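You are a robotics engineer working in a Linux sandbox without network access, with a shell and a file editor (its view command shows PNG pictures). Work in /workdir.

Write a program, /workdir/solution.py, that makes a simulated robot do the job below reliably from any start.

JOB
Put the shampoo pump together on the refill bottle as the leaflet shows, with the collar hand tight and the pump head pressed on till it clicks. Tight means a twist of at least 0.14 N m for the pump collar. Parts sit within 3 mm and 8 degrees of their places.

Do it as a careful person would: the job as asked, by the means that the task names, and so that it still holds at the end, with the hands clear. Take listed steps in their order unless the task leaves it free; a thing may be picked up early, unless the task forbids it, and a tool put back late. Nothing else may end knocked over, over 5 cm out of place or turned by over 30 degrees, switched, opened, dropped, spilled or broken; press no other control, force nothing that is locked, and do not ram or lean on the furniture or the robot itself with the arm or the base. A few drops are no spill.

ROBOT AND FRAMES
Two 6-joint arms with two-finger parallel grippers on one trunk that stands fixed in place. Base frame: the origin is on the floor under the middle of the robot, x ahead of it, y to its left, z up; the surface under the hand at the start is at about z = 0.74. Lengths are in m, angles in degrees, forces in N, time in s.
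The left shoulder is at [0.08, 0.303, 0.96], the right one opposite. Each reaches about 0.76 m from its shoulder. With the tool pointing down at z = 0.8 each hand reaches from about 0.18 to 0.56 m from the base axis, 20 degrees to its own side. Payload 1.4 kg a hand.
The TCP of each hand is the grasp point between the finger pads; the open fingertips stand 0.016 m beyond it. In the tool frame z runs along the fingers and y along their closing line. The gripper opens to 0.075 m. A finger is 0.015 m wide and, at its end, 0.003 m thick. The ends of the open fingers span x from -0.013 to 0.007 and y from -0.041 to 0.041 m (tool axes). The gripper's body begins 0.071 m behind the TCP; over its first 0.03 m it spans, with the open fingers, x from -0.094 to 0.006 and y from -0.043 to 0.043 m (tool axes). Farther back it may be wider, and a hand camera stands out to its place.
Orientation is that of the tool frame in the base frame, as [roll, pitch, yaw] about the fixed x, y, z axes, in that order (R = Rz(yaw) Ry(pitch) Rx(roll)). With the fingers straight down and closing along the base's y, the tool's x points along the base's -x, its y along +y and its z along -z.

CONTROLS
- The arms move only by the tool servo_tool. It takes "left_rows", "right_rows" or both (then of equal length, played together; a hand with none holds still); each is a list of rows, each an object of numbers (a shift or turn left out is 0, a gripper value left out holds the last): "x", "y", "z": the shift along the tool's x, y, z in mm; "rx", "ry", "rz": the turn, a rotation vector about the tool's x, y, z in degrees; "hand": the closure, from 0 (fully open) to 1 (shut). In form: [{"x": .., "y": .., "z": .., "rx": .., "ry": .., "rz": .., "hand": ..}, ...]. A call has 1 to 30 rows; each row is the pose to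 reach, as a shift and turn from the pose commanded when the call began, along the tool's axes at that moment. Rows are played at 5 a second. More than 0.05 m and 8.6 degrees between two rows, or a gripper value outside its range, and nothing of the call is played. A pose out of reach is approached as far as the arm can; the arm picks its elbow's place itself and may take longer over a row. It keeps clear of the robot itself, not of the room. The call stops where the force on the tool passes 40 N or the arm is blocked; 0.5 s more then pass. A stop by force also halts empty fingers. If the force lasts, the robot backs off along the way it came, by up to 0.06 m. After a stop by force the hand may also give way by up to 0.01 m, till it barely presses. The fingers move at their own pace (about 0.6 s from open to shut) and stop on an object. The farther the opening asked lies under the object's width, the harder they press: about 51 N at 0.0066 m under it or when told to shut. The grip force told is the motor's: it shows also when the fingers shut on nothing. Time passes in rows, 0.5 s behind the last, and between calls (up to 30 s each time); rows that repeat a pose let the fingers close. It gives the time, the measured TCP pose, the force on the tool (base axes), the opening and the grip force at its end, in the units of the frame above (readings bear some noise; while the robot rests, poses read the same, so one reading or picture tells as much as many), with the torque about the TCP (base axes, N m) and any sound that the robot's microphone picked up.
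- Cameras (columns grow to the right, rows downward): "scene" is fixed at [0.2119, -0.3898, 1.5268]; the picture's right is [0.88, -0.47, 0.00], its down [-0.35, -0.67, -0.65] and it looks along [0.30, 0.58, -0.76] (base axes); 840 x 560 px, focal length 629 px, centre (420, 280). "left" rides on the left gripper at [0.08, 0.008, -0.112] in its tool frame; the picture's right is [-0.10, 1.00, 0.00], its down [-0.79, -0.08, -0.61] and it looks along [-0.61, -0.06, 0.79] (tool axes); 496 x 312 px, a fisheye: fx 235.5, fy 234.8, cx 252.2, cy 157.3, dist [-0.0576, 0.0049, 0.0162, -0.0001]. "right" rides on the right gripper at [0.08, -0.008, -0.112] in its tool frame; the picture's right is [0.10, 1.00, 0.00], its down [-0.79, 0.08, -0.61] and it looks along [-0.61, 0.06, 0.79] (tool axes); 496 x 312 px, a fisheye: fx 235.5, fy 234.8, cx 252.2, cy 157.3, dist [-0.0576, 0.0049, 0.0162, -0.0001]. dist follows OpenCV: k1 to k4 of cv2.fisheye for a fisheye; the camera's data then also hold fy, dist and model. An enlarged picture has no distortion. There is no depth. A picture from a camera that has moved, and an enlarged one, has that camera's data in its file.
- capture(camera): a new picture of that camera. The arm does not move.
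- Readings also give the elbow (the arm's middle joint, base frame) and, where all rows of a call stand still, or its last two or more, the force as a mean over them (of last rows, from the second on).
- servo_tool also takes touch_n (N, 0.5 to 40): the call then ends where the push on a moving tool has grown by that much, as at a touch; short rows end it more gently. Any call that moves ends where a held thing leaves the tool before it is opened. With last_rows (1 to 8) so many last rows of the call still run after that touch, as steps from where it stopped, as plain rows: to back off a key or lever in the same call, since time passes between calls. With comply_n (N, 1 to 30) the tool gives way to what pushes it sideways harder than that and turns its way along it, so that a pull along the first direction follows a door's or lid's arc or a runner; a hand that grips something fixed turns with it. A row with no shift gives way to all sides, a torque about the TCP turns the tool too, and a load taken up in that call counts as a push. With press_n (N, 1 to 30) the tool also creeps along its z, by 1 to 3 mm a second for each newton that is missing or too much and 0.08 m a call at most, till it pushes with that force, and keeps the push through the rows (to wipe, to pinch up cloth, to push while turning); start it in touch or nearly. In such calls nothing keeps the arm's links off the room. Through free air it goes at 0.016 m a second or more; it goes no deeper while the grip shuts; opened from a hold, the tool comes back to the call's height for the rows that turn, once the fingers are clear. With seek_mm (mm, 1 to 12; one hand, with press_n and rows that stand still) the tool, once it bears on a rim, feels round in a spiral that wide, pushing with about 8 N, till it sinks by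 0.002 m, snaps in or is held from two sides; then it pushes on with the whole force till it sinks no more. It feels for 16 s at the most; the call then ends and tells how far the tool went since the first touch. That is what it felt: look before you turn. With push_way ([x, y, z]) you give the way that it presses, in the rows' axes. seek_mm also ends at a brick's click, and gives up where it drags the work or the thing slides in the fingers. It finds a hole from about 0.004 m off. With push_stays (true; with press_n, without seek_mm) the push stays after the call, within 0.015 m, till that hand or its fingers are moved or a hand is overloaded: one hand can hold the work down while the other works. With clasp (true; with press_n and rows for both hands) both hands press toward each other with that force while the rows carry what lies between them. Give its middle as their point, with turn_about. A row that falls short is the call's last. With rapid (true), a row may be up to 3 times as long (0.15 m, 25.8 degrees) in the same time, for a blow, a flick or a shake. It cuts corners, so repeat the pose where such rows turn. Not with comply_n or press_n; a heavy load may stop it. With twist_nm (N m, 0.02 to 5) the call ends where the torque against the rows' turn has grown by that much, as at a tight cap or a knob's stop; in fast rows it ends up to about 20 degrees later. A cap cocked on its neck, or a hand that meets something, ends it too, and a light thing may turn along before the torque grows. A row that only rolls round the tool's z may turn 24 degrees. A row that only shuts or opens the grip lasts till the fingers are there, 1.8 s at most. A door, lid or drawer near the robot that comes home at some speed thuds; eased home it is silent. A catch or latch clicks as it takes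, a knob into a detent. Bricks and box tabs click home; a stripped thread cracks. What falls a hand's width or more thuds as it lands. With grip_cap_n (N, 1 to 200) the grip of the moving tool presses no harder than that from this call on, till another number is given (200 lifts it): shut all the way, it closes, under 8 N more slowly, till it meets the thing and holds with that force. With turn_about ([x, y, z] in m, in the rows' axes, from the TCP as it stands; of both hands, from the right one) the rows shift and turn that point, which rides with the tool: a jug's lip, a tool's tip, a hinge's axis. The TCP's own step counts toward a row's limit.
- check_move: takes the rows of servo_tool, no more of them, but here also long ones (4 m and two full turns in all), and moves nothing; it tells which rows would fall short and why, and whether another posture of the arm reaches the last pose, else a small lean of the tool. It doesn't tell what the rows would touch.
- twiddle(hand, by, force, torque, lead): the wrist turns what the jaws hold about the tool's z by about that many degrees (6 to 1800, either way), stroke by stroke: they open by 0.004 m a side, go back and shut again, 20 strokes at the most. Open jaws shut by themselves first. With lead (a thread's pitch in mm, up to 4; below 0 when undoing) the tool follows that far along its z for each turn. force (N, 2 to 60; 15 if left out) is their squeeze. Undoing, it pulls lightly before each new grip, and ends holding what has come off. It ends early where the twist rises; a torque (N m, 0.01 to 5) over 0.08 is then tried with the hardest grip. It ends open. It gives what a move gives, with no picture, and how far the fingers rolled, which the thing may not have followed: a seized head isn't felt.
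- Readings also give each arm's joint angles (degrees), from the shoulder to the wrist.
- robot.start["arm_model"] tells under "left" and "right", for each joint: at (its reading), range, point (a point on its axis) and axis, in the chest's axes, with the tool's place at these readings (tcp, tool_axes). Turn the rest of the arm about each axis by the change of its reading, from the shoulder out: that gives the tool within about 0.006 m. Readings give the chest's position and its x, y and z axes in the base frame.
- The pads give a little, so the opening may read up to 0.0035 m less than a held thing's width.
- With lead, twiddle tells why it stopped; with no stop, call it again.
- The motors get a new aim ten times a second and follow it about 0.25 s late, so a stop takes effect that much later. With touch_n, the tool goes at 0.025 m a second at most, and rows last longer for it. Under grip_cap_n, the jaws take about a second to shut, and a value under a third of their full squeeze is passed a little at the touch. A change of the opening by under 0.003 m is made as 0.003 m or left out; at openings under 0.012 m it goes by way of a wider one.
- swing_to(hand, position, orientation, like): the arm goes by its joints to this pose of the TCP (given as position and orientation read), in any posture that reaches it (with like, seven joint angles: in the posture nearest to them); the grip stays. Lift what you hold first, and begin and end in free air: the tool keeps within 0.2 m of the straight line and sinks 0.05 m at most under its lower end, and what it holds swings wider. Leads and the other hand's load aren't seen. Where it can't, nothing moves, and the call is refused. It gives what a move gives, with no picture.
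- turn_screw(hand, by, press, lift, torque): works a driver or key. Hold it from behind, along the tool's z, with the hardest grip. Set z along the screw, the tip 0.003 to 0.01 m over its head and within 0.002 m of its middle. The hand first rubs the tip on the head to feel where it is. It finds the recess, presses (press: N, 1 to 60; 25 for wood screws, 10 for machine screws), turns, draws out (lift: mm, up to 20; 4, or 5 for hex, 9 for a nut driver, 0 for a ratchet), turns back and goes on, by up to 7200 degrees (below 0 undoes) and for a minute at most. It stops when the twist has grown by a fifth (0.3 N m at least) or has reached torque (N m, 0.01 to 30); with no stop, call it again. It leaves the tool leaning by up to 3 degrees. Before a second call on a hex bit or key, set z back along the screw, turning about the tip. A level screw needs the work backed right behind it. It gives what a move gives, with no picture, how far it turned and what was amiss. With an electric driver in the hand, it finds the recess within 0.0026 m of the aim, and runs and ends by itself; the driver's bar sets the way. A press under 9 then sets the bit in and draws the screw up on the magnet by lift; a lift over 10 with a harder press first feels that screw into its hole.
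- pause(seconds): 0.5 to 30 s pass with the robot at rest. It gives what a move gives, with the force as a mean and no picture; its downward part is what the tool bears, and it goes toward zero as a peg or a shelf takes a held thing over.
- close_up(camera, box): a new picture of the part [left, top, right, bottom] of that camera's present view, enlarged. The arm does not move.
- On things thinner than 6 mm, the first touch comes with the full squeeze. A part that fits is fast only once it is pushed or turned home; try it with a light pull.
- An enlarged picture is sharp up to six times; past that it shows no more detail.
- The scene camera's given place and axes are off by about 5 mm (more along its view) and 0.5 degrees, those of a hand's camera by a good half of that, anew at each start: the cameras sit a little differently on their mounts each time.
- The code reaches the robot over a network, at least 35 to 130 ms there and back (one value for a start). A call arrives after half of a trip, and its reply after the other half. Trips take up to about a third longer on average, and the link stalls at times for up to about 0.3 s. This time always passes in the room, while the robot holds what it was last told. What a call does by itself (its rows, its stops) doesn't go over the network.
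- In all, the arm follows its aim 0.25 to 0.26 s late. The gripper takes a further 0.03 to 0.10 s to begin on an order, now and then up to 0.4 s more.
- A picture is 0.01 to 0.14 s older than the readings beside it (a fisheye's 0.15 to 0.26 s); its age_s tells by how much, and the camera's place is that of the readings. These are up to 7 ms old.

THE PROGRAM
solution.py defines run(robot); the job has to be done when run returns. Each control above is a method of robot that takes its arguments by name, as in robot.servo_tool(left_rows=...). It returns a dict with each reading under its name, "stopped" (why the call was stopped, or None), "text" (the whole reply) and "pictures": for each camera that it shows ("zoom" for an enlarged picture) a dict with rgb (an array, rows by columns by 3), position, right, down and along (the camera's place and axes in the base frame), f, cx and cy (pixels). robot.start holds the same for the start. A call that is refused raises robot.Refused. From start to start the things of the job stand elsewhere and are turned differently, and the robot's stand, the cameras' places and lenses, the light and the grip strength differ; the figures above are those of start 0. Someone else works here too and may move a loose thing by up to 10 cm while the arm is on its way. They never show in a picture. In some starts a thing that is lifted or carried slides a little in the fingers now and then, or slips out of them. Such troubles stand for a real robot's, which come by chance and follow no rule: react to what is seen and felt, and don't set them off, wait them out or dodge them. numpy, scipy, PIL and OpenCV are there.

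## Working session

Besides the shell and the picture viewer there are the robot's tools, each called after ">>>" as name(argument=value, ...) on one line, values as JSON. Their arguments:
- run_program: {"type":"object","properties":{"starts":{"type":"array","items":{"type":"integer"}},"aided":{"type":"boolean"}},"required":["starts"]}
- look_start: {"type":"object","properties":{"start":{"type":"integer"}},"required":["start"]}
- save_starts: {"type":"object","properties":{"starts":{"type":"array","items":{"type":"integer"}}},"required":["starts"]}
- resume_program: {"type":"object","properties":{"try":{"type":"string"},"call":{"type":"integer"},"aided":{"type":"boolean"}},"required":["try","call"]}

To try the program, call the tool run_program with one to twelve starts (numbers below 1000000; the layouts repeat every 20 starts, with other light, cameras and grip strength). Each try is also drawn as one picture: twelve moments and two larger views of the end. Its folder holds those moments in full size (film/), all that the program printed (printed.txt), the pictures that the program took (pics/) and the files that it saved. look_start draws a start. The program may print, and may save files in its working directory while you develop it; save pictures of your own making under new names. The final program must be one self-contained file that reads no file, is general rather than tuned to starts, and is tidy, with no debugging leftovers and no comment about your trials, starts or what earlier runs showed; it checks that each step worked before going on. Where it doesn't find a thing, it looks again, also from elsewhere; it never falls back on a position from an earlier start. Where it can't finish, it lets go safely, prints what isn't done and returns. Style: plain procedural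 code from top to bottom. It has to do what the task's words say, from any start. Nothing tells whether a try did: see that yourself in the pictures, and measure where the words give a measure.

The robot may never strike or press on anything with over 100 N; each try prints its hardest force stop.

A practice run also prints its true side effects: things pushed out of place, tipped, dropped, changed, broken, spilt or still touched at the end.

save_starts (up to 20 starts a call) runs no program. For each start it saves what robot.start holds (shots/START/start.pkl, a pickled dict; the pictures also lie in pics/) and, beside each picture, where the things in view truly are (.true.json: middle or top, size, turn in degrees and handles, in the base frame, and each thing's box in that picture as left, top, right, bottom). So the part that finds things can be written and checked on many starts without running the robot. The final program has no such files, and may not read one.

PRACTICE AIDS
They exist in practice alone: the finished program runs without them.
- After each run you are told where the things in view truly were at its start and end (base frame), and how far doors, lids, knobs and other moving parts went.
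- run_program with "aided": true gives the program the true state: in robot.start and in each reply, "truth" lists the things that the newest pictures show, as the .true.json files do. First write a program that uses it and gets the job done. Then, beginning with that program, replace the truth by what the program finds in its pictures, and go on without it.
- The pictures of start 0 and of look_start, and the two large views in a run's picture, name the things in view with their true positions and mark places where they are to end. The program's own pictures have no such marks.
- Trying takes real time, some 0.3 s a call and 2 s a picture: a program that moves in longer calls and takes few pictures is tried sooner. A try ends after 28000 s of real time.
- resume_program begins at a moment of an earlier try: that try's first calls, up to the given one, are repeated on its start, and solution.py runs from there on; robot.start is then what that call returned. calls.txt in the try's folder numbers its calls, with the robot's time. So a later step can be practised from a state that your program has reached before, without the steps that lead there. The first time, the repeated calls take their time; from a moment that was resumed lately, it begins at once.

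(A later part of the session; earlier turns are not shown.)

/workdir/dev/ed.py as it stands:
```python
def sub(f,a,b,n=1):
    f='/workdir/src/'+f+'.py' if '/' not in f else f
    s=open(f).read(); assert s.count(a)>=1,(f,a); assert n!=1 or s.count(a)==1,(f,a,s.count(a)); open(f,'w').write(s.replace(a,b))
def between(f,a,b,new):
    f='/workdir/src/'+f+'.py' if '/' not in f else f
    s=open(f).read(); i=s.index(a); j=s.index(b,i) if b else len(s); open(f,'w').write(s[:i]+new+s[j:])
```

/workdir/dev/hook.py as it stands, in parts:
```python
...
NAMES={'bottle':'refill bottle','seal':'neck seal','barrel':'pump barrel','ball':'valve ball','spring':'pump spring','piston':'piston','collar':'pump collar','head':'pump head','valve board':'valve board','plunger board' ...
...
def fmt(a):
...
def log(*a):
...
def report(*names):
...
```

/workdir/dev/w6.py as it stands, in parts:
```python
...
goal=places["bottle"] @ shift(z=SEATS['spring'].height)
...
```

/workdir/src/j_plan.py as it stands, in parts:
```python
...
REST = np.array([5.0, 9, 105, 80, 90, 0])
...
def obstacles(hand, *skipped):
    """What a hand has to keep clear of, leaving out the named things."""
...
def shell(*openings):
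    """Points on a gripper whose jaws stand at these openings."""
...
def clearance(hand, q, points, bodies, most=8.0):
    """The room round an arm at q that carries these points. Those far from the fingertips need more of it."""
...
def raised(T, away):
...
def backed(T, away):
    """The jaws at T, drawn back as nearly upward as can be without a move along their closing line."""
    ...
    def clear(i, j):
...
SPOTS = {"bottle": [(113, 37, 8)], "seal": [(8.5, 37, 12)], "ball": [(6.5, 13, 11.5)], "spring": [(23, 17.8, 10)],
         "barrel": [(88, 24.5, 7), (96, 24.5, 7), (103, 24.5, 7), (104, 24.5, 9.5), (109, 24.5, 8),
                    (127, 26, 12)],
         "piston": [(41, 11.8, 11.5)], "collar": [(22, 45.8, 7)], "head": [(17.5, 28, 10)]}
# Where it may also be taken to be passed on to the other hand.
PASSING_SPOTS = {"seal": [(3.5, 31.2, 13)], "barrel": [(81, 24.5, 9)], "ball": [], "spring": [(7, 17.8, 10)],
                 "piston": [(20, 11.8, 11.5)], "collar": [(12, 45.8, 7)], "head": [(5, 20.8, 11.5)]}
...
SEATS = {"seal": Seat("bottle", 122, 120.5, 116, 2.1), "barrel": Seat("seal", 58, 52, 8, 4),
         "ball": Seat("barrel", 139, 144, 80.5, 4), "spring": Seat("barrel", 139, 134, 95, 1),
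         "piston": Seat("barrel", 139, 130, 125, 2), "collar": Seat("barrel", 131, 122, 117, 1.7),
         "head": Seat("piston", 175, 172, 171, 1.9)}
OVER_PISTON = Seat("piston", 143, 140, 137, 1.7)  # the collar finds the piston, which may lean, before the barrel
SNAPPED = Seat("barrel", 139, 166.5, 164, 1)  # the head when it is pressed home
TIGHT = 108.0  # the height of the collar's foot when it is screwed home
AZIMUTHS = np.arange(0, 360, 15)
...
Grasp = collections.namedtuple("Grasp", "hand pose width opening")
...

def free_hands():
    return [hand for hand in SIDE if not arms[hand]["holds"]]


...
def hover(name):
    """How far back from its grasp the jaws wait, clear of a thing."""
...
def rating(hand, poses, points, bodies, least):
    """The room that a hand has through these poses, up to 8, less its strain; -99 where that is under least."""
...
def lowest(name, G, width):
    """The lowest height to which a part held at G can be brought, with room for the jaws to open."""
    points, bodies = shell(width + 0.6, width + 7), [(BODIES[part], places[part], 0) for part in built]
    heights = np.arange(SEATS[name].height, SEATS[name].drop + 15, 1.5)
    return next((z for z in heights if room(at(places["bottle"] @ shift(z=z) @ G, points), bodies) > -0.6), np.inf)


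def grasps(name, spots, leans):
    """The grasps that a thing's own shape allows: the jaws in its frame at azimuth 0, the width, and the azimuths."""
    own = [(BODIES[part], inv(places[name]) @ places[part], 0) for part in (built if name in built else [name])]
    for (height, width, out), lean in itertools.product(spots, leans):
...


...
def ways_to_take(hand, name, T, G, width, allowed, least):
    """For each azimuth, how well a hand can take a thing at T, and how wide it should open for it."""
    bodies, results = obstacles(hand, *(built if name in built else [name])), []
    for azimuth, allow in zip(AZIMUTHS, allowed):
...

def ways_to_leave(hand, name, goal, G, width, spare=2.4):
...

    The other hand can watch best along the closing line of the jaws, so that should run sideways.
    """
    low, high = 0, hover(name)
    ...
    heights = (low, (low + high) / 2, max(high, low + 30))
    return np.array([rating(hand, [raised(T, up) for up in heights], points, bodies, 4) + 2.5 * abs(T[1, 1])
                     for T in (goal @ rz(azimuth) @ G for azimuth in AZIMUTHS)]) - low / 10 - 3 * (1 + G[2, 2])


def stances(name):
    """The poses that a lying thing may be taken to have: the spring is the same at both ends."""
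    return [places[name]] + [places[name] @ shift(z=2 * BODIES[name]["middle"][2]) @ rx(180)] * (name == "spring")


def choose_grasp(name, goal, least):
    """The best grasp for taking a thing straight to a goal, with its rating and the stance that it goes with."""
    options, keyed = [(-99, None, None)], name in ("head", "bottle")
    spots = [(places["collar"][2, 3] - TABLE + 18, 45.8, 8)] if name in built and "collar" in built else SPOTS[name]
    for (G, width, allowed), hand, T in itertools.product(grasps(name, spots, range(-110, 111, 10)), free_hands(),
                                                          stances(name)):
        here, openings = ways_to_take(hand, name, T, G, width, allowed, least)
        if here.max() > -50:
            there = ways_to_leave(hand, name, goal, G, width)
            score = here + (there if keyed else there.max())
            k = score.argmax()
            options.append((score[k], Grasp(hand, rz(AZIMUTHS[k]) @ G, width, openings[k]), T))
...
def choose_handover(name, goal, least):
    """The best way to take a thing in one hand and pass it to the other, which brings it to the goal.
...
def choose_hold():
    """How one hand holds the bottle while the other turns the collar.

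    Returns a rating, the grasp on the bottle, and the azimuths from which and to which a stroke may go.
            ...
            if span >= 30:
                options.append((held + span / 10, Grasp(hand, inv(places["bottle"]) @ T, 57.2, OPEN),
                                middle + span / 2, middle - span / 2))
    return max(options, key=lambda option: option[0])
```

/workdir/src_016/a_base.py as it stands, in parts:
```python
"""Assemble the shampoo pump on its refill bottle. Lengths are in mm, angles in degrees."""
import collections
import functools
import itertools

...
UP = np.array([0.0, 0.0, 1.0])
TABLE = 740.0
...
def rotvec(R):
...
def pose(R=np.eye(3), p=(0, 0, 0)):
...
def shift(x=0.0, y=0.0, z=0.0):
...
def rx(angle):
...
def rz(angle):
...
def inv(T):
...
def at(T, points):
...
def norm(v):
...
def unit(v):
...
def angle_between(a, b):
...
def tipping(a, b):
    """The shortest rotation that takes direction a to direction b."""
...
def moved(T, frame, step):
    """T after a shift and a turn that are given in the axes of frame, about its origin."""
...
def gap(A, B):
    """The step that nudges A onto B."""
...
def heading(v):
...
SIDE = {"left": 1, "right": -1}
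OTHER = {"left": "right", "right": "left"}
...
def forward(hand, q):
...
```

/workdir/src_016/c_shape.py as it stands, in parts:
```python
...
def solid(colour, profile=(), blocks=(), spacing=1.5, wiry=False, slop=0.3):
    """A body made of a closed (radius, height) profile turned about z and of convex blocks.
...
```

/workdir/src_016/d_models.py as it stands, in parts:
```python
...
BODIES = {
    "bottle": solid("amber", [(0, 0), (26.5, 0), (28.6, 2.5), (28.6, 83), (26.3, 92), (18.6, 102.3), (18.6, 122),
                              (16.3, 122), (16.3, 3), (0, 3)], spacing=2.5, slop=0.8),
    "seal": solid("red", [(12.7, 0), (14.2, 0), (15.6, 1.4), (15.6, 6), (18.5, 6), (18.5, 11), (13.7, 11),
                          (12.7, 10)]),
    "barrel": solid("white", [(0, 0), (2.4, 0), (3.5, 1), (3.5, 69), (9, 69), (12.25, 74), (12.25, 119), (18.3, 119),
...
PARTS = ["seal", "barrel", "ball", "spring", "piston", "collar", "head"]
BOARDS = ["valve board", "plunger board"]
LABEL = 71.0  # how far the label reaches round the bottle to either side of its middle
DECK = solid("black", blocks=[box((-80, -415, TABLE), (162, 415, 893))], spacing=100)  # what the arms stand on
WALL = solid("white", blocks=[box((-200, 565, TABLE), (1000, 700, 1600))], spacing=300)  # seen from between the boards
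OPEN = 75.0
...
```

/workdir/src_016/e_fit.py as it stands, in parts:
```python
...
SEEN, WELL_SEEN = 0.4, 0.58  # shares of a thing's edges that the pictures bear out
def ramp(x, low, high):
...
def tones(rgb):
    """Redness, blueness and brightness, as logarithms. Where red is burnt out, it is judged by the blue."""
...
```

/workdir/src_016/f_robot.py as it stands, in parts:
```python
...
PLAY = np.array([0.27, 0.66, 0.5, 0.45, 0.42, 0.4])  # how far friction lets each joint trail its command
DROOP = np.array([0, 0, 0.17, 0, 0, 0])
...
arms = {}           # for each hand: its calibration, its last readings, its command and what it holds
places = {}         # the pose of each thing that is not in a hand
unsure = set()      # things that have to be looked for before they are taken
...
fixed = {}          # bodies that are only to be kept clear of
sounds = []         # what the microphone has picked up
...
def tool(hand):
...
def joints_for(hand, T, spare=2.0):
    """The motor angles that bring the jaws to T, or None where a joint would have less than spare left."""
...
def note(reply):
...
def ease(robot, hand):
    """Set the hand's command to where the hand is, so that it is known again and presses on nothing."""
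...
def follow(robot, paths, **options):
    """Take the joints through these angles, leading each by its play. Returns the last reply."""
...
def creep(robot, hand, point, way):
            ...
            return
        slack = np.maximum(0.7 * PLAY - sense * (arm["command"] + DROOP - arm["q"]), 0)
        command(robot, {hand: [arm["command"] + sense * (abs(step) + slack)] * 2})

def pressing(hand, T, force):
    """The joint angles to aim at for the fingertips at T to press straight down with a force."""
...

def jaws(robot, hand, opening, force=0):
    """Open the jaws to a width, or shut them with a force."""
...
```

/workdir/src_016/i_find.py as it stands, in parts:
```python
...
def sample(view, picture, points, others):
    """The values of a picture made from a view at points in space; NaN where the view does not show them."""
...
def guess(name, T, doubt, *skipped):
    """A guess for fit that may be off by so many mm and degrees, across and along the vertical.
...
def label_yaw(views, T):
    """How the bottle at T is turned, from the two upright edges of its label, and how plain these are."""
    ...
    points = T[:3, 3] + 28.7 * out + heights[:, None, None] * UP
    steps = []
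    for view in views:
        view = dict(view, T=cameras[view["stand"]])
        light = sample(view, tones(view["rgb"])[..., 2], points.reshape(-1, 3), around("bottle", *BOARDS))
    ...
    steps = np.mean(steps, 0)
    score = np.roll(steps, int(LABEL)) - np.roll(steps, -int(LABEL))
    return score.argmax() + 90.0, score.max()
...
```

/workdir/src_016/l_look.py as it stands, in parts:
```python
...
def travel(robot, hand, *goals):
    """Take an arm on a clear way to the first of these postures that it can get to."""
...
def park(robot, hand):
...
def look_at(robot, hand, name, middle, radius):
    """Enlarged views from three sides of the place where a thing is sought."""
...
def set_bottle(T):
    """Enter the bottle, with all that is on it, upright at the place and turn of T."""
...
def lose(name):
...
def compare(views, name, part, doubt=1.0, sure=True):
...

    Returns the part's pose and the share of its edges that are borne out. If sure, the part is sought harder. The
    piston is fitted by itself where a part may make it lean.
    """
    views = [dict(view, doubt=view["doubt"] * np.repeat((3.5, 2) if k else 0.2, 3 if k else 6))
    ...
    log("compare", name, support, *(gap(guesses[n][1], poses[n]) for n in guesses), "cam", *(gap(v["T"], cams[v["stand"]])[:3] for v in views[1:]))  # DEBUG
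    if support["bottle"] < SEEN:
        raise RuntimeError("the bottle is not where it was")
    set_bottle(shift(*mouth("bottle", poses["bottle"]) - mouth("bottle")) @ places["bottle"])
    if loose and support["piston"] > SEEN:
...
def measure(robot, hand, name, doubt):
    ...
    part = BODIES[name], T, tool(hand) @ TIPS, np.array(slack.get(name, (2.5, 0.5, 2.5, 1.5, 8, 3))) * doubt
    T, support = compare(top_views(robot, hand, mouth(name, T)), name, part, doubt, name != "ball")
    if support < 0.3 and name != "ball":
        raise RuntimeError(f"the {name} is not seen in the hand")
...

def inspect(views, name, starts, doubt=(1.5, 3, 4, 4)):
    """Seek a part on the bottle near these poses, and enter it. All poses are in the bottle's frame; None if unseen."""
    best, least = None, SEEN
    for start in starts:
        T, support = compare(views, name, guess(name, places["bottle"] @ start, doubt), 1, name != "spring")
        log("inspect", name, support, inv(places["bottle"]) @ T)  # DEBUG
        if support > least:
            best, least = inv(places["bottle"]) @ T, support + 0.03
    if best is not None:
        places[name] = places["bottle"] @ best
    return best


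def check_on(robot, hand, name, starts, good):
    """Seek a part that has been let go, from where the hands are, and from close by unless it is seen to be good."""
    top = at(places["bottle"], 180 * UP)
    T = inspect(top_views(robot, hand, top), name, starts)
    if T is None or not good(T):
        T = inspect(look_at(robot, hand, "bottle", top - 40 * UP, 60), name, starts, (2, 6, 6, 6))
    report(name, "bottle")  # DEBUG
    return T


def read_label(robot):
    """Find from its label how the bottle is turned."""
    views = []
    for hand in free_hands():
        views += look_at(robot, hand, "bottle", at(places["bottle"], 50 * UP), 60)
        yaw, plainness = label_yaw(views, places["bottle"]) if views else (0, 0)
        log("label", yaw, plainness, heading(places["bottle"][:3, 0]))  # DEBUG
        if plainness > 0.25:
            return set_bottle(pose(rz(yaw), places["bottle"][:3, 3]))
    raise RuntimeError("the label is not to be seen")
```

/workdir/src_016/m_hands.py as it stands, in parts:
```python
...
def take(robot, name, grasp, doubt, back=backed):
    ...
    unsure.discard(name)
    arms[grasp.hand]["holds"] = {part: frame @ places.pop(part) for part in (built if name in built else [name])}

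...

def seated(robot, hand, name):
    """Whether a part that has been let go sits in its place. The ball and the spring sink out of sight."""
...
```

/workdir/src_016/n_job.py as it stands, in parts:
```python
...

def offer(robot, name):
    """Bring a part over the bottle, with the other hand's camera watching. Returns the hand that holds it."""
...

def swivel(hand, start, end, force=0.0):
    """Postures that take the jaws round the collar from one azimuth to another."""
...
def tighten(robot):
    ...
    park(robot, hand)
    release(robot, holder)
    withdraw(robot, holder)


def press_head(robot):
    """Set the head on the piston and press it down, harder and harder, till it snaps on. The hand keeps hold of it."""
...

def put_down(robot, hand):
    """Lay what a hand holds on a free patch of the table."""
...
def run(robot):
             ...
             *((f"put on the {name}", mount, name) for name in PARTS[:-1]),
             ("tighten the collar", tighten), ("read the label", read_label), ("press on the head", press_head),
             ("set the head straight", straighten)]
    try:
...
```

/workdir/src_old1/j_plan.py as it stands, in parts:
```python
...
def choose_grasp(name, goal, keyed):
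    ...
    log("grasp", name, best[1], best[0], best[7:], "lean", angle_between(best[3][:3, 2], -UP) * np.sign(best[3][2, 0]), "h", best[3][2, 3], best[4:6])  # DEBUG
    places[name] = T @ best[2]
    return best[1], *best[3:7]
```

```bash
cd /workdir && cat > /tmp/e1.py <<'EOF'
from ed import *
# label
between('i_find','    steps = []\n    for view in views:\n        view = dict(view, T=cameras','    score = np.roll(steps, int(LABEL))','''    steps, seen = 0, 0
    for view in views:
        view = dict(view, T=cameras[view["stand"]])
        blue = sample(view, tones(view["rgb"])[..., 1:].sum(-1), points.reshape(-1, 3), []).reshape(len(heights), -1)
        blue[:, (unit(view["T"][:3, 3] - points[0]) * out).sum(1) < 0.25] = np.nan
        step = sum(np.roll(blue, -k, 1) - np.roll(blue, k, 1) for k in (1, 2, 3, 4)) / 4
        steps += np.median(np.nan_to_num(step), 0)
        seen += np.isfinite(step).mean(0) > 0.5
    steps /= np.maximum(seen, 1)
''')
between('l_look','def read_label(robot):',None,'''def read_label(robot):
    """Find from its label how the bottle is turned."""
    middle = at(places["bottle"], 50 * UP)
    views = [view for hand in free_hands() for view in look_at(robot, hand, "bottle", middle, 60)]
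    yaw, plainness = label_yaw(views, places["bottle"]) if views else (0, 0)
    log("label", yaw, plainness, heading(places["bottle"][:3, 0])), report("bottle")  # DEBUG
    if plainness < 0.6:
        raise RuntimeError("the label is not to be seen")
    set_bottle(pose(rz(yaw), places["bottle"][:3, 3]))
''')
sub('l_look','''    else:
        places[name] = T
    unsure.add(name)
''','''    elif name not in built:
        places[name] = T
    unsure.add(name)
''')
sub('l_look','''    Returns the part's pose and the share of its edges that are borne out. If sure, the part is sought harder. The
    piston is fitted by itself where a part may make it lean.
''','''    Returns the part's pose and the share of its edges that are borne out, or None if the bottle is not seen. If sure,
    the part is sought harder. The piston is fitted by itself where a part may make it lean.
''')
sub('l_look','''    if support["bottle"] < SEEN:
        raise RuntimeError("the bottle is not where it was")
    set_bottle(shift(''','''    if support["bottle"] < SEEN:
        return None
    set_bottle(shift(''')
sub('l_look','''    T, support = compare(top_views(robot, hand, mouth(name, T)), name, part, doubt, name != "ball")
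    if support < 0.3''','''    if not (result := compare(top_views(robot, hand, mouth(name, T)), name, part, doubt, name != "ball")):
        raise RuntimeError("the bottle is not where it was")
    T, support = result
    if support < 0.3''')
between('l_look','def inspect(','def read_label','''def inspect(views, name, starts, doubt=(1.5, 3, 4, 4)):
    """Seek a part on the bottle near these poses, and enter it. All poses are in the bottle's frame; None if unseen."""
    best, least, seen = None, SEEN, False
    for start in starts:
        if result := compare(views, name, guess(name, places["bottle"] @ start, doubt), 1, name != "spring"):
            (T, support), seen = result, True
            log("inspect", name, support, inv(places["bottle"]) @ T)  # DEBUG
            if support > least:
                best, least = inv(places["bottle"]) @ T, support + 0.03
    if not seen:
        raise RuntimeError("the bottle is not where it was")
    if best is not None:
        places[name] = places["bottle"] @ best
    return best


def check_on(robot, name, starts, good):
    """Seek a part that has been let go, from where the hands are, and from close by unless all is seen to be good."""
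    top = at(places["bottle"], 180 * UP)
    hand = min(SIDE, key=lambda hand: norm(tool(hand)[:3, 3] - top))
    with contextlib.suppress(RuntimeError):
        if good(T := inspect(top_views(robot, hand, top), name, starts)):
            return T
    return inspect(look_at(robot, hand, "bottle", top - 40 * UP, 60), name, starts, (2, 6, 6, 6))


''')
sub('a_base','import collections\n','import collections\nimport contextlib\n')
# planning
sub('j_plan','''    points, bodies = shell(width + 0.6, width + 7), [(BODIES[part], places[part], 0) for part in built]
''','''    points = shell(width + 0.6, width + 7)
    bodies = [(BODIES[part], places[part], 0) for part in built if part != name]
''')
sub('j_plan','''def free_hands():''','''def whole(name):
    """The things that come along when one is taken."""
    return built if name == "bottle" else [name]


def free_hands():''')
sub('j_plan','for part in (built if name in built else [name])]','for part in whole(name)]')
sub('j_plan','obstacles(hand, *(built if name in built else [name])), []','obstacles(hand, *whole(name)), []')
sub('j_plan','''    spots = [(places["collar"][2, 3] - TABLE + 18, 45.8, 8)] if name in built and "collar" in built else SPOTS[name]
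''','''    spots = [(places["collar"][2, 3] - TABLE + 18, 45.8, 8)] if "collar" in whole(name)[1:] else SPOTS[name]
''')
sub('m_hands','for part in (built if name in built else [name])}','for part in whole(name)}')
sub('j_plan','''    return np.array([rating(hand, [raised(T, up) for up in heights], points, bodies, 4) + 2.5 * abs(T[1, 1])
                     for T in (goal @ rz(azimuth) @ G for azimuth in AZIMUTHS)]) - low / 10 - 3 * (1 + G[2, 2])
''','''    ratings = []
    for T in (goal @ rz(azimuth) @ G for azimuth in AZIMUTHS):
        value = rating(hand, [raised(T, up) for up in heights], points, bodies, 4) + 2.5 * abs(T[1, 1])
        if name == "head" and value > -50:
            value -= 8 * ramp(firmness(hand, T), 32, 16) + 8 * ramp(abs(T[:3, 1] @ goal[:3, 0]), 0.52, 0.7)
        ratings.append(value - low / 10 - 3 * (1 + G[2, 2]))
    return np.array(ratings)
''')
sub('j_plan','''    The other hand can watch best along the closing line of the jaws, so that should run sideways.
''','''    The other hand can watch best along the closing line of the jaws, so that should run sideways. The head needs a
    firm arm, and fingers that keep off its nozzle.
''')
sub('f_robot','''def jaws(robot, hand''','''def firmness(hand, T):
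    """How hard the fingertips at T can press down before the arm trails its command so far that it counts as blocked."""
    step = gap(forward(hand, pressing(hand, T, 0)), forward(hand, pressing(hand, T, 10))) / 10
    return min(130 / norm(step[:3]), 25 / norm(step[3:]), 42)


def jaws(robot, hand''')
sub('j_plan','''                options.append((held + span / 10, Grasp(hand, inv(places["bottle"]) @ T, 57.2, OPEN),
                                middle + span / 2, middle - span / 2))''','''                grasp = Grasp(hand, inv(places["bottle"]) @ T, 57.2, OPEN)
                options.append((held + span / 10 - 3 * SIDE[hand] * T[1, 2], grasp, middle + span / 2, middle - span / 2))''')
sub('j_plan','''    """How one hand holds the bottle while the other turns the collar.
''','''    """How one hand holds the bottle, best from its own side, while the other turns the collar.
''')
sub('f_robot','''        slack = np.maximum(0.7 * PLAY - sense * (arm["command"] + DROOP - arm["q"]), 0)
''','''        slack = np.clip(0.7 * PLAY - sense * (arm["command"] + DROOP - arm["q"]), 0, 1.7 * PLAY)
''')
sub('n_job','''    release(robot, holder)
    withdraw(robot, holder)
''','''    release(robot, holder)
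    ease(robot, holder)
    withdraw(robot, holder)
''')
between('m_hands','def seated(',None,'''def seated(robot, name):
    """Whether a part that has been let go sits in its place. The ball and the spring sink out of sight."""
    def good(T):
        if name in ("ball", "spring"):
            return "thud" not in "".join(sounds) and (T is None or mouth(name)[2] < mouth("barrel")[2] + 8)
        return (T is not None and T[2, 3] < home[2, 3] + 4.5 and norm(T[:2, 3]) < 4
                and angle_between(T[:3, 2], UP) < 8)

    home, left_at = shift(z=SEATS[name].height), inv(places["bottle"]) @ places[name]
    T = None if name == "ball" else check_on(robot, name, [home, left_at][name == "spring":], good)
    report(name, "bottle")  # DEBUG
    if not good(T):
        built.remove(name)
        if T is None:
            lose(name)
    elif name != "collar":
        places[name] = places["bottle"] @ home
    return name in built
''')
between('n_job','def offer(','def swivel','''def set_on(robot, name):
    """Bring a part over the bottle and lower it into its seat, with the other hand's camera watching.

    Returns the hand that has it, or from which it has just slipped.
    """
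    if not holder_of(name):
        pick_up(robot, name)
    if arms[holder_of(name)]["passing"]:
        hand_over(robot, name)
    hand = holder_of(name)
    bring(robot, hand, name)
    watch(robot, hand, name)
    sounds.clear()
    try:
        for seat in [OVER_PISTON] * (name == "collar") + [SEATS[name]]:
            insert(robot, hand, name, seat)
    except RuntimeError:
        if gripping(hand):
            raise
    return hand


def leave(robot, hand, name):
    """Let go of a part that is on the bottle, and draw back."""
    release(robot, hand)
    built.append(name)
    note(robot.pause(seconds=0.5))
    withdraw(robot, hand)


def mount(robot, name):
    """Put a part on the bottle."""
    if name not in built:
        leave(robot, set_on(robot, name), name)
    if not seated(robot, name):
        raise RuntimeError(f"the {name} is not in its place")


''')
between('n_job','def press_head(','def put_down','''def press(robot, hand):
    """Press the held head down, harder and harder, till it snaps on or the arm can do no more."""
    jaws(robot, hand, 0, 50)
    check_grip(hand, "head")
    T = on_axis(hand, "head", SNAPPED, SEATS["head"].drop)
    for force in np.linspace(6, firmness(hand, T), 12):
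        reply = follow(robot, {hand: [pressing(hand, raised(T, -min(force / 4, 4.5)), force)] * 2})
        log("press", force, held_height(hand, "head"), reply[hand + "_force"], arms[hand]["opening"], sounds[-1])  # DEBUG
        if "snap" in sounds[-1] or reply["stopped"]:
            break
    if not reply["stopped"]:
        T = on_axis(hand, "head", SNAPPED, SNAPPED.height if "snap" in sounds[-1] else SNAPPED.drop)
        follow(robot, {hand: [pressing(hand, T, force * share) for share in (0.6, 0.3, 0.1, 0)]})


def straighten(robot, hand):
    """Turn the held head till it faces the right way and the piston, which leans from the barrel's mouth, is upright.

    The nozzle may tip it forward, so it is left a hair back.
    """
    for _ in range(3):
        check_grip(hand, "head")
        T = measure(robot, hand, "head", 1)
        pivot, yaw = mouth("barrel") - 3 * UP, heading(T[:3, 0])
        stem = at(places["bottle"] @ T, [0.8, 0, 5]) - pivot
        log("  straighten", stem, yaw, T), report("head", "piston", "bottle")  # DEBUG
        if norm(stem[:2]) < 1 and abs(yaw) < 2:
            return
        slide(robot, hand, moved(tool(hand), shift(*pivot), np.r_[0, 0, 0, rotvec(tipping(stem, UP)) - yaw * UP]), 2)


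def head_sits(robot):
    """Whether the head has snapped on, stands straight and faces the right way."""
    def good(T):
        return (T is not None and T[2, 3] < SNAPPED.drop and norm(at(T, 12 * UP)[:2]) < 2.3
                and abs(heading(T[:3, 0])) < 4.5)

    left_at = inv(places["bottle"]) @ places["head"]
    T = check_on(robot, "head", [left_at @ rz(yaw) for yaw in (0, -12, 12, -25, 25)], good)
    report("head", "piston", "bottle")  # DEBUG
    if T is None:
        built.remove("head")
        lose("head")
    return good(T) and "snap" in "".join(sounds)


def take_again(robot):
    """Grasp the head where it sits on the piston. Returns the hand that holds it."""
    for hand in SIDE:
        park(robot, hand)
    value, grasp, _ = choose_grasp("head", places["bottle"] @ shift(z=SEATS["head"].height), 0.5)
    log("again", value, grasp)  # DEBUG
    if value < -50:
        raise RuntimeError("the head cannot be taken")
    jaws(robot, grasp.hand, grasp.opening)
    travel(robot, grasp.hand, joints_for(grasp.hand, backed(places["head"] @ grasp.pose, hover("head"))))
    watch(robot, grasp.hand, "head")
    take(robot, "head", grasp, (2, 0.7, 2, 2))
    built.remove("head")
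    return grasp.hand


def fit_head(robot):
    """Press the head on, facing as the leaflet shows. Once on the piston it would lift the bottle, so it stays there."""
    read_label(robot)
    if "head" in built and head_sits(robot):
        return
    hand = take_again(robot) if "head" in built else set_on(robot, "head")
    try:
        if "snap" not in "".join(sounds):
            press(robot, hand)
        straighten(robot, hand)
    finally:
        leave(robot, hand, "head")
    if not head_sits(robot):
        raise RuntimeError("the head does not sit right")


''')
sub('n_job','''             ("tighten the collar", tighten), ("read the label", read_label), ("press on the head", press_head),
             ("set the head straight", straighten)]''','''             ("tighten the collar", tighten), ("press on the head", fit_head)]''')
EOF
PYTHONPATH=dev python3 /tmp/e1.py && sed -n 300,330p src/j_plan.py; cat dev/w6.py dev/raw.py build.py
```

```text
        given = rating(giver, [T, drawn(T, 50)], carried, bodies + limbs(taker, second, 15), 4)
        taken = rating(taker, [T @ step, drawn(T @ step, 50)], shell(taking.opening), bodies + limbs(giver, first, 15), 4)
        options.append((given + taken - (norm(first - REST) + norm(second - REST)) / 60, T))
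    return max(options, key=lambda option: option[0])


def choose_handover(name, goal, least):
    """The best way to take a thing in one hand and pass it to the other, which brings it to the goal.

    Returns its rating, the first grasp, the stance that it goes with, and the meeting pose with the second grasp.
    """
    rng, pairs = np.random.default_rng(0), []
    takers = {hand: [] for hand in SIDE}
    for (G, width, allowed), hand in itertools.product(grasps(name, SPOTS[name], range(-110, 111, 10)), SIDE):
        there = ways_to_leave(hand, name, goal, G, width)
        there = np.where(allowed, there if name == "head" else there.max(), -99)
        takers[hand] += [(value, Grasp(hand, rz(azimuth) @ G, width, width + 16))
                         for value, azimuth in zip(there, AZIMUTHS) if value > -50]
    loose = list(grasps(name, SPOTS[name] + PASSING_SPOTS[name], range(-180, 180, 15)))
    for (G, width, allowed), hand, T in itertools.product(loose, SIDE, stances(name)):
        for here, opening, azimuth in zip(*ways_to_take(hand, name, T, G, width, allowed, least), AZIMUTHS):
            if here > -50:
                giving = Grasp(hand, rz(azimuth) @ G, width, opening)
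                pairs += [(here + there + rng.normal(0, 2), here + there, giving, taking, T)
                          for there, taking in takers[OTHER[hand]]]
    poses, options = {hand: meeting_poses(hand, rng) for hand in SIDE}, [(-99, None, None, None)]
    for _, value, giving, taking, T in sorted(pairs, key=lambda pair: -pair[0])[:3000]:
        bodies = gripper(giving.pose, giving.width + 10, 6) + gripper(giving.pose, giving.width, 6)
        points = at(taking.pose, shell(taking.opening, taking.width))
        free = room(points, bodies + [(CAMERA, giving.pose, 6)])
        if free > 2 and room(at(drawn(taking.pose, 20), shell(taking.opening)), bodies) > 2:
from raw import *
dev=state(16,47,'put_on_the_ball')
for h in SIDE: arms[h]['q']=REST.copy()
places['spring']=pose(tipping(UP,np.array([.98,.21,0])),(590.7,319.8,748.9))
goal=places["bottle"] @ shift(z=SEATS['spring'].height)
for least in (.5,-3.5):
    t=time.time();print(least,fmt(choose_grasp('spring',goal,least)),time.time()-t);print(fmt(choose_handover('spring',goal,least)),time.time()-t)
T=places['spring'];bodies=obstacles('left','spring')
for h in (7,15,23,26):
  for lean in range(-180,180,5):
    best=None
    for az in range(0,360,5):
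        P=T@rz(az)@grip_pose(h,lean,10)
        if P[2,2]>-.25: continue
        qs=[joints_for('left',backed(P,a),0) for a in (0,12,28,50)]
        if qs[0] is None: continue
        c=[round(float(clearance('left',q,shell(25,18),bodies)),1) if q is not None else None for q in qs]
        if best is None or c[0]>best[0][0]: best=(c,az,P[:3,2],qs[0].round())
    if best and best[0][0]>-5: print(h,lean,*best)
from lib import *
import json
from zm import zooms
def state(run,s,tag):
    d=pickle.load(open(f'/workdir/runs/{int(run):03d}_start{s}/state_{tag}.pkl','rb'))
    arms.clear();arms.update(d['arms']);places.clear();places.update(d['places']);fixed.clear();fixed.update(d['fixed']);built[:]=d['built'];unsure.clear();unsure.update(d['unsure'])
    return d['dev']
def rawviews(run,s,a,b):
    dyn=pickle.load(open(f'/workdir/runs/{int(run):03d}_start{s}/dyn.pkl','rb'));out=[]
    for i,f in zooms(run,s,a,b):
        reply=[d for d in dyn if d[0]<=i][-1][3];note(reply)
        j=json.load(open(f[:-3]+'json'));rgb=cv2.imread(f)[...,::-1].copy()
        hand=min(SIDE,key=lambda h:norm((tool(h)@arms[h]['mount'])[:3,3]-np.array(j['position'])*1e3))
        out.append(locate_view({"rgb": cv2.GaussianBlur(rgb, (0, 0), 0.8), "f": j["f"], "cx": j["cx"],"cy": j["cy"], "hand": hand, "table": table_tones(rgb, arms[hand]["table"]),
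                        "stand": (hand, *arms[hand]["q"]), "doubt": np.array([1, 1, 1, 0.12, 0.12, 0.12]),"readings": {h: (a["q"], a["opening"]) for h, a in arms.items()}}))
    return out
"""build.py final | build.py [dev/experiment.py]  -> solution.py"""
import glob,sys,re
src=''.join(open(f).read() for f in sorted(glob.glob('/workdir/src/*.py')))
if sys.argv[1:]==['final']:
    src=''.join(l for l in src.splitlines(True) if not l.rstrip().endswith('# DEBUG'))
else:
    src+='\n\n'+open('/workdir/dev/hook.py').read()
    if sys.argv[1:]: src+='\n\n'+open(sys.argv[1]).read()
    src+='\nrun=hooked(run)\n'
compile(src,'solution.py','exec')
open('/workdir/solution.py','w').write(src)
print(len(src.splitlines()),'lines')
```

```bash
cd /workdir && cat > /tmp/e2.py <<'EOF'
from ed import *
sub('f_robot','25 / norm(step[3:]), 42)','25 / norm(step[3:]), 34)')
sub('n_job','''    jaws(robot, grasp.hand, grasp.opening)
    travel(robot, grasp.hand, joints_for(grasp.hand, backed(places["head"] @ grasp.pose, hover("head"))))
    watch(robot, grasp.hand, "head")
''','')
sub('n_job','''    hand = take_again(robot) if "head" in built else set_on(robot, "head")
    try:
''','''    hand = take_again(robot) if (again := "head" in built) else set_on(robot, "head")
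    try:
        if again:
            watch(robot, hand, "head")
''')
between('j_plan','def stances(','def choose_grasp','''def stances(name):
    """The poses that a thing may be taken to have: most are the same all round, and the spring at both ends."""
    T = places[name] if name in ("head", "bottle") else places[name] @ rz(heading(places[name][2, :2]))
    return [T] + [T @ shift(z=2 * BODIES[name]["middle"][2]) @ rx(180)] * (name == "spring")


def loose_grasps(name, least, step):
    """The grasps on a part, whatever they serve for, each with its rating and the stance that it goes with."""
    shapes = grasps(name, SPOTS[name] + PASSING_SPOTS[name], range(-180, 180, step))
    return [(value, Grasp(hand, rz(azimuth) @ G, width, opening), T)
            for (G, width, allowed), hand, T in itertools.product(shapes, SIDE, stances(name))
            for value, opening, azimuth in zip(*ways_to_take(hand, name, T, G, width, allowed, least), AZIMUTHS)
            if value > -50]


''')
between('j_plan','    loose = list(grasps(name, SPOTS[name] + PASSING','    poses, options = {hand: meeting_poses','''    pairs = [(here + there + rng.normal(0, 2), here + there, giving, taking, T)
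             for here, giving, T in loose_grasps(name, least, 15) for there, taking in takers[OTHER[giving.hand]]]
''')
sub('j_plan','''    rng, pairs = np.random.default_rng(0), []
    takers = {hand: [] for hand in SIDE}
''','''    rng, takers = np.random.default_rng(0), {hand: [] for hand in SIDE}
''')
sub('j_plan','"spring": [(7, 17.8, 10)]','"spring": [(7, 17.8, 10), (4, 17.8, 10)]')
EOF
PYTHONPATH=dev python3 /tmp/e2.py && python3 build.py && cat dev/lib.py && cat > dev/w8.py <<'EOF'
from lib import *
import sys
def load(k):
    P,A,Gg,L=pickle.load(open(f'/workdir/data/found{k}.pkl','rb'))
    if k==4: P['barrel']=pickle.load(open('/workdir/data/bak/found4.pkl','rb'))[0]['barrel']
    arms.clear();places.clear();built[:]=['bottle']
    for h in SIDE: arms[h]=dict(A[h],holds={},q=REST.copy(),opening=75.)
    places.update(P);fixed['leaflet']=(solid('white',blocks=L[0]['pieces'],spacing=50),*L[1:])
    fixed['wall']=(WALL,shift(y=np.mean([places[b][1,3] for b in BOARDS])),1.0);fixed['deck']=(DECK,np.eye(4),1.0)
    truth=pickle.load(open(f'/workdir/data/survey{k}.pkl','rb'))['truth']
    return truth
if __name__=='__main__':
  for k in map(int,sys.argv[1:]):
    truth=load(k);out=[]
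    goal=shift(380,0,TABLE)@rz(truth['refill bottle']['yaw'])
    v,g,_=choose_grasp('bottle',pose(places['bottle'],goal[:3,3]),0);out.append(f'bottle {v:.0f}');places['bottle']=goal
    for name in PARTS:
        G=goal@shift(z=SEATS[name].height);t=time.time()
        v,g,T=choose_grasp(name,G,.5);kind=''
        if v<-50: v,g,T,p=choose_handover(name,G,.5);kind='H'
        if v<-50: v,g,T=max(loose_grasps(name,-3.5,5),key=lambda o:o[0],default=(-99,None,None));kind='L'
        s=f'{name} {kind}{v:.0f}'
        if g:
            s+=g.hand[0]
            if kind or v<8: s+='(c%.1f o%.0f h%.0f)'%(min(clearance(g.hand,joints_for(g.hand,backed(T@g.pose,a)),shell(g.opening,g.width),obstacles(g.hand,name)) for a in (0,12,28)),g.opening-g.width,at(g.pose,[-1,0,10])[2])
            if name=='head':
                tg=p[1] if kind=='H' else g
                s+=' f%.0f a%.0f'%(firmness(tg.hand,G@tg.pose),np.degrees(np.arccos(abs(tg.pose[0,1]))))
        out.append(s);places[name]=G if name!='collar' else goal@shift(z=TIGHT);built.append(name)
    v,g,T=choose_grasp('head',G,.5);out.append('again %.0f f%.0f'%(v,firmness(g.hand,G@g.pose)) if g else 'again NONE')
    print(k,' | '.join(out),flush=True)
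EOF
cd dev && (python3 w8.py 0 1 2 3 4 5 6 7 8 9 > /tmp/a.txt 2>&1 & python3 w8.py 10 11 12 13 14 15 16 17 18 19 > /tmp/b.txt 2>&1; wait; cat /tmp/a.txt /tmp/b.txt)
```

```text
2474 lines
import glob,pickle,sys,os,time
for f in sorted(glob.glob('/workdir/src/*.py')): exec(compile(open(f).read(),f,'exec'))
np.set_printoptions(precision=2,suppress=True,linewidth=200)
VERB='-v' in sys.argv
def fmt(a):
    if isinstance(a,np.ndarray) and a.shape==(4,4): return '<%s z%s>'%(a[:3,3].round(1),a[:3,2].round(2))
    if isinstance(a,(tuple,list)): return '['+' '.join(map(fmt,a))+']'
    if isinstance(a,dict): return '{'+', '.join(f'{k}: {fmt(v)}' for k,v in a.items())+'}'
    return '%.2f'%a if isinstance(a,float) else str(a)
def log(*a):
    if VERB: print(*map(fmt,a))
def sheet(ims,name='/workdir/pics/v.png',cols=4,size=400):
    ims=[cv2.resize(i,(size,size),interpolation=cv2.INTER_AREA) for i in ims]
    while len(ims)%cols: ims.append(np.zeros_like(ims[0]))
    cv2.imwrite(name,np.vstack([np.hstack(ims[i:i+cols]) for i in range(0,len(ims),cols)])[...,::-1])
def dump(*a): pass
def overlay(view,things,cam=None,others=()):
    v=dict(view,T=view['T'] if cam is None else cam);im=cv2.resize(view['rgb'],None,fx=2,fy=2,interpolation=cv2.INTER_CUBIC)
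    for body,T in things:
        p,t,a,free=visible_edges(v,body,T,[*view['hands'],*others,*[(b,U,0) for b,U in things if U is not T]])
        for u,f in zip(project(v,p),free): cv2.circle(im,tuple((u*2+.5).round().astype(int).tolist()),1,(0,255,0) if f else (255,255,0),-1)
    return im
NAMES={'bottle':'refill bottle','seal':'neck seal','barrel':'pump barrel','ball':'valve ball','spring':'pump spring','piston':'piston','collar':'pump collar','head':'pump head','valve board':'valve board','plunger board':'plunger board'}
def load(k):
    d=pickle.load(open(f'/workdir/data/survey{k}.pkl','rb'))
    arms.clear();arms.update(d['arms']);places.clear();fixed.clear()
    for v in d['views']: v['rgb']=cv2.imdecode(v['rgb'],1);locate_view(v)
    return d
0 bottle 18 | seal 18l | barrel 10l | ball 9l | spring 15l | piston 18r | collar 18r | head 17r f34 a60 | again 17 f34
1 bottle 17 | seal 17l | barrel 9l | ball 11l | spring 15l | piston 12r | collar 18r | head 17r f34 a60 | again 17 f31
2 bottle 18 | seal 17l | barrel 9l | ball 10l | spring 15l | piston 18r | collar 17r | head 16r f34 a60 | again 16 f34
3 bottle 18 | seal 18l | barrel L5l(c6.8 o11 h104) | ball 11l | spring 8l | piston 18r | collar 18r | head 16l f34 a60 | again 17 f33
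4 bottle 18 | seal 18l | barrel H28l(c6.5 o11 h82) | ball 11l | spring 15l | piston 18r | collar 18r | head 17r f34 a60 | again 16 f32
5 bottle 18 | seal 18l | barrel 12l | ball 10l | spring 15l | piston 18r | collar 18r | head 14r f32 a75 | again 16 f31
6 bottle 18 | seal 17l | barrel 12l | ball 10l | spring 15l | piston 18r | collar 18r | head 3l(c1.9 o7 h18) f20 a75 | again 16 f34
7 bottle 18 | seal 18l | barrel H29l(c6.2 o16 h82) | ball 10l | spring L0l(c2.1 o7 h4) | piston 18r | collar 18r | head 11r f27 a60 | again 17 f31
8 bottle 18 | seal 17l | barrel 11l | ball 11l | spring 12l | piston 18r | collar 17l | head 16r f34 a60 | again 16 f33
9 bottle 18 | seal 17l | barrel 13l | ball 9l | spring 15l | piston 18r | collar 18r | head 16r f33 a75 | again 16 f33
10 bottle 18 | seal 17l | barrel 13l | ball 9l | spring 15l | piston 18r | collar 18r | head 15r f34 a90 | again 17 f31
11 bottle 17 | seal 18l | barrel 12l | ball 10l | spring 15l | piston 14r | collar 18r | head H32r(c8.0 o16 h4) f34 a60 | again 16 f32
12 bottle 17 | seal 18l | barrel 6l(c3.5 o7 h87) | ball 9l | spring 15l | piston 18r | collar 18r | head 17r f33 a60 | again 18 f33
13 bottle 17 | seal 18l | barrel 8l | ball 8l | spring 15l | piston 18r | collar 17r | head 16r f34 a60 | again 16 f34
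14 bottle 18 | seal 18l | barrel 12r | ball 9l | spring 15l | piston 18r | collar 18r | head 16r f32 a60 | again 16 f33
15 bottle 18 | seal 18l | barrel 11l | ball 10l | spring 15l | piston 18r | collar 18r | head 17r f34 a60 | again 17 f31
16 bottle 17 | seal 18l | barrel 10l | ball 9l | spring 15l | piston 18r | collar 18r | head 16r f33 a60 | again 16 f32
17 bottle 17 | seal 18l | barrel 11l | ball 11l | spring 15l | piston 18r | collar 18r | head 15r f34 a90 | again 16 f29
18 bottle 17 | seal 18l | barrel 9l | ball 10l | spring 15l | piston 18r | collar 18r | head 16r f32 a60 | again 16 f33
19 bottle 18 | seal 18l | barrel 12l | ball 9l | spring 15l | piston 18r | collar 18r | head 15l f27 a60 | again 17 f34
```

```bash
cd /workdir/dev && cat > w9.py <<'EOF'
from w8 import *
for k,name in ((3,'barrel'),(7,'spring'),(6,'head'),(12,'barrel')):
    truth=load(k);goal=shift(380,0,TABLE)@rz(truth['refill bottle']['yaw']);places['bottle']=goal
    for n in PARTS[:PARTS.index(name)]: places[n]=goal@shift(z=SEATS[n].height if n!='collar' else TIGHT);built.append(n)
    print(k,name,fmt(places[name]),truth[NAMES[name]], fmt(places['valve board']),fmt(places['plunger board']),'yaw',truth['refill bottle']['yaw'])
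    L=sorted(loose_grasps(name,-3.5,5),key=lambda o:-o[0])
    for v,g,T in L[:7]+L[7:60:8]:
        print('  %.1f'%v,g.hand,'c%.1f o%.0f h%.0f lean %.0f'%(min(clearance(g.hand,joints_for(g.hand,backed(T@g.pose,a)),shell(g.opening,g.width),obstacles(g.hand,name)) for a in (0,12,28)),g.opening-g.width,at(g.pose,[-1,0,10])[2],angle_between(g.pose[:3,2],-UP)),(T@g.pose)[:3,2],joints_for(g.hand,T@g.pose).round())
    G=goal@shift(z=SEATS[name].height)
    print(fmt(choose_grasp(name,G,.5)));print(fmt(choose_handover(name,G,.5)))
EOF
python3 w9.py
```

```text
3 barrel <[544.4 443.8 752.2] z[ 0.89 -0.45  0.05]> {'name': 'pump barrel', 'centre': [0.59, 0.421, 0.755], 'size': [0.037, 0.035, 0.131], 'yaw': 64.0, 'tilt': 87, 'foot_top_z': [0.734, 0.776]} <[529.6 364.5 740. ] z[ 0. -0.  1.]> <[524.3 -10.9 740. ] z[0. 0. 1.]> yaw -77.0
  5.3 left c6.8 o11 h104 lean 130 [ 0.52 -0.48 -0.71] [-19.  72.  47.  39.  54. -30.]
  4.8 left c5.3 o11 h82 lean 130 [ 0.52 -0.48 -0.71] [-20.  67.  57.  35.  53. -32.]
  4.2 left c4.2 o11 h90 lean 135 [ 0.58 -0.5  -0.65] [-20.  65.  63.  25.  50. -28.]
  3.7 left c5.5 o11 h82 lean 125 [ 0.45 -0.46 -0.76] [-19.  72.  45.  47.  56. -34.]
  3.6 left c3.7 o16 h98 lean 135 [ 0.58 -0.5  -0.65] [-20.  67.  61.  26.  51. -28.]
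  3.5 left c4.6 o11 h98 lean 130 [ 0.52 -0.48 -0.71] [-19.  70.  50.  37.  54. -30.]
  3.5 left c4.9 o11 h105 lean 130 [ 0.52 -0.48 -0.71] [-18.  72.  47.  39.  54. -30.]
  3.4 left c4.2 o11 h90 lean 130 [ 0.52 -0.48 -0.71] [-20.  69.  54.  36.  53. -31.]
  -0.4 left c-0.4 o7 h82 lean 125 [ 0.55 -0.28 -0.79] [-16.  59.  70.  24.  68. -35.]
  -1.7 left c-1.7 o7 h90 lean 120 [ 0.48 -0.24 -0.84] [-14.  64.  59.  34.  72. -35.]
  -5.1 left c-3.4 o7 h104 lean 115 [ 0.42 -0.21 -0.89] [-12.  74.  38.  49.  75. -34.]
[-99 None None]
[-99 None None None]
7 spring <[589.3 321.6 749.5] z[0.97 0.24 0.09]> {'name': 'pump spring', 'centre': [0.605, 0.318, 0.749], 'size': [0.018, 0.017, 0.03], 'yaw': -78.0, 'tilt': 90, 'foot_top_z': [0.737, 0.76]} <[515.3 317.1 740. ] z[ 0. -0.  1.]> <[525.4 -40.8 740. ] z[ 0. -0.  1.]> yaw -109.0
  0.1 left c2.1 o7 h4 lean 80 [ 0.36 -0.42 -0.83] [-12.  74.  42.  47.  61.   8.]
  -0.2 left c1.8 o7 h7 lean 80 [ 0.36 -0.42 -0.83] [-12.  73.  44.  46.  61.   8.]
  -0.4 left c1.9 o7 h23 lean 100 [ 0.36 -0.42 -0.83] [-12.  73.  44.  46.  61.   8.]
  -1.0 left c0.2 o11 h4 lean 75 [ 0.44 -0.39 -0.81] [-12.  66.  58.  33.  61.  11.]
  -1.0 left c-0.5 o7 h4 lean 75 [ 0.48 -0.59 -0.66] [-16.  70.  57.  29.  45.  12.]
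  -1.1 left c4.2 o11 h4 lean 80 [ 0.31 -0.18 -0.93] [-7. 74. 38. 51. 77. 10.]
  -2.1 left c-1.7 o7 h7 lean 75 [ 0.48 -0.59 -0.66] [-16.  70.  58.  28.  45.  12.]
  -2.4 left c-0.4 o7 h7 lean 80 [ 0.4  -0.62 -0.68] [-16.  77.  42.  44.  45.   8.]
  -4.8 left c-3.2 o7 h4 lean 70 [ 0.52 -0.36 -0.78] [-12.  61.  69.  20.  62.  14.]
[-99 None None]
[-99 None None None]
6 head <[558.8 -83.7 745.8] z[-0.01 -0.    1.  ]> {'name': 'pump head', 'centre': [0.582, -0.082, 0.76], 'size': [0.06, 0.028, 0.024], 'yaw': -14.0, 'tilt': 0, 'foot_top_z': [0.748, 0.772]} <[553.4 226.  740. ] z[ 0. -0.  1.]> <[ 507.2 -159.4  740. ] z[0. 0. 1.]> yaw -106.0
  6.3 right c6.3 o16 h18 lean 30 [ 0.44  0.26 -0.86] [ 24.  52.  79.  14.  87. -11.]
  6.3 right c6.3 o16 h18 lean 45 [ 0.62  0.36 -0.7 ] [ 24.  46. 101. -16.  85. -11.]
  6.2 left c6.2 o16 h18 lean 55 [ 0.43 -0.7  -0.57] [ 32.  62.  75.  -9.  71. -14.]
  6.1 left c6.1 o16 h18 lean 50 [ 0.4  -0.66 -0.64] [ 33.  63.  68.   1.  73. -15.]
  6.0 right c6.0 o16 h18 lean 35 [ 0.5   0.3  -0.81] [ 24.  49.  87.   4.  87. -11.]
  5.9 right c5.9 o16 h18 lean 25 [ 0.38  0.22 -0.9 ] [ 25.  56.  70.  24.  88. -12.]
  5.9 right c5.9 o16 h18 lean 50 [ 0.67  0.39 -0.63] [ 23.  46. 106. -26.  85. -10.]
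  5.9 right c5.9 o16 h18 lean 40 [ 0.56  0.33 -0.76] [ 24.  47.  94.  -6.  86. -11.]
  4.0 right c4.6 o11 h18 lean 20 [ 0.26 -0.23 -0.94] [  36.   67.   53.   51.  111. -107.]
  3.7 left c4.0 o11 h18 lean 40 [ 0.47 -0.45 -0.76] [36. 68. 53. 19. 87. -4.]
  3.4 right c3.4 o11 h18 lean 40 [ 0.63  0.18 -0.76] [27. 47. 94. -6. 97.  3.]
  2.7 right c2.9 o11 h18 lean 20 [ 0.36  0.01 -0.93] [26. 62. 57. 38. 99. 18.]
  2.4 right c2.9 o7 h18 lean 20 [ 0.35 -0.08 -0.94] [ 27.  63.  54.  42. 104.  33.]
  1.6 right c3.2 o7 h18 lean 15 [ 0.26 -0.06 -0.96] [ 25.  70.  41.  53. 100.  33.]
[2.78 [left <[-8.  -2.1 23.2] z[ 0.74  0.2  -0.64]> 28 35.00] <[558.8 -83.7 745.8] z[-0.01 -0.    1.  ]>]
[-99 None None None]
12 barrel <[510.5 246.7 751.7] z[0.74 0.67 0.06]> {'name': 'pump barrel', 'centre': [0.55, 0.302, 0.755], 'size': [0.037, 0.035, 0.131], 'yaw': 134.0, 'tilt': 87, 'foot_top_z': [0.734, 0.776]} <[539.3 204.4 740. ] z[ 0. -0.  1.]> <[ 504.1 -160.1  740. ] z[0. 0. 1.]> yaw -60.0
  8.0 left c8.0 o16 h105 lean 130 [ 0.51  0.46 -0.73] [  3.  52.  88.  11. 119.  40.]
  8.0 left c8.0 o16 h105 lean 125 [ 0.46  0.42 -0.79] [  2.  53.  83.  19. 115.  41.]
  8.0 left c8.0 o16 h104 lean 120 [ 0.4   0.37 -0.84] [  1.  55.  77.  27. 111.  42.]
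  8.0 left c8.0 o16 h104 lean 135 [ 0.55  0.5  -0.67] [  4.  51.  93.   3. 122.  39.]
  8.0 left c8.0 o16 h104 lean 130 [ 0.51  0.46 -0.73] [  3.  51.  89.  11. 119.  40.]
  8.0 left c8.0 o16 h104 lean 125 [ 0.46  0.42 -0.79] [  2.  53.  83.  19. 115.  41.]
  8.0 left c8.0 o16 h104 lean 120 [ 0.4   0.37 -0.84] [  1.  55.  77.  27. 111.  42.]
  8.0 left c8.0 o16 h104 lean 115 [ 0.35  0.32 -0.88] [ -1.  57.  70.  35. 107.  42.]
  6.7 left c6.7 o16 h104 lean 125 [ 0.6   0.26 -0.76] [ -2.  47.  98.   0. 103.  43.]
  5.9 left c5.9 o16 h81 lean 105 [ 0.4   0.02 -0.92] [-5. 52. 82. 26. 88. 42.]
  5.5 left c5.5 o16 h96 lean 95 [ 0.28 -0.1  -0.96] [-9. 63. 60. 45. 81. 39.]
  5.1 left c5.1 o11 h89 lean 105 [ 0.4   0.02 -0.92] [-6. 53. 79. 27. 88. 42.]
  4.9 left c4.9 o16 h97 lean 105 [ 0.4   0.02 -0.92] [-6. 55. 77. 29. 88. 41.]
  4.7 left c4.7 o16 h105 lean 125 [ 0.6   0.26 -0.76] [ -2.  47.  98.  -0. 103.  43.]
[6.16 [left <[ 6.1 -3.5 88.2] z[-0.85  0.49 -0.17]> 24.50 31.50] <[510.5 246.7 751.7] z[0.74 0.67 0.06]>]
[26.36 [left <[ 7.  -1.9 75.6] z[-0.84  0.22  0.5 ]> 24.50 40.50] <[510.5 246.7 751.7] z[0.74 0.67 0.06]> [<[ 371.7   26.8 1006.4] z[ 0.03 -0.92 -0.39]> [right <[ -6.1   6.1 108.2] z[ 0.66 -0.66 -0.34]> 24.50 40.50]]]
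```

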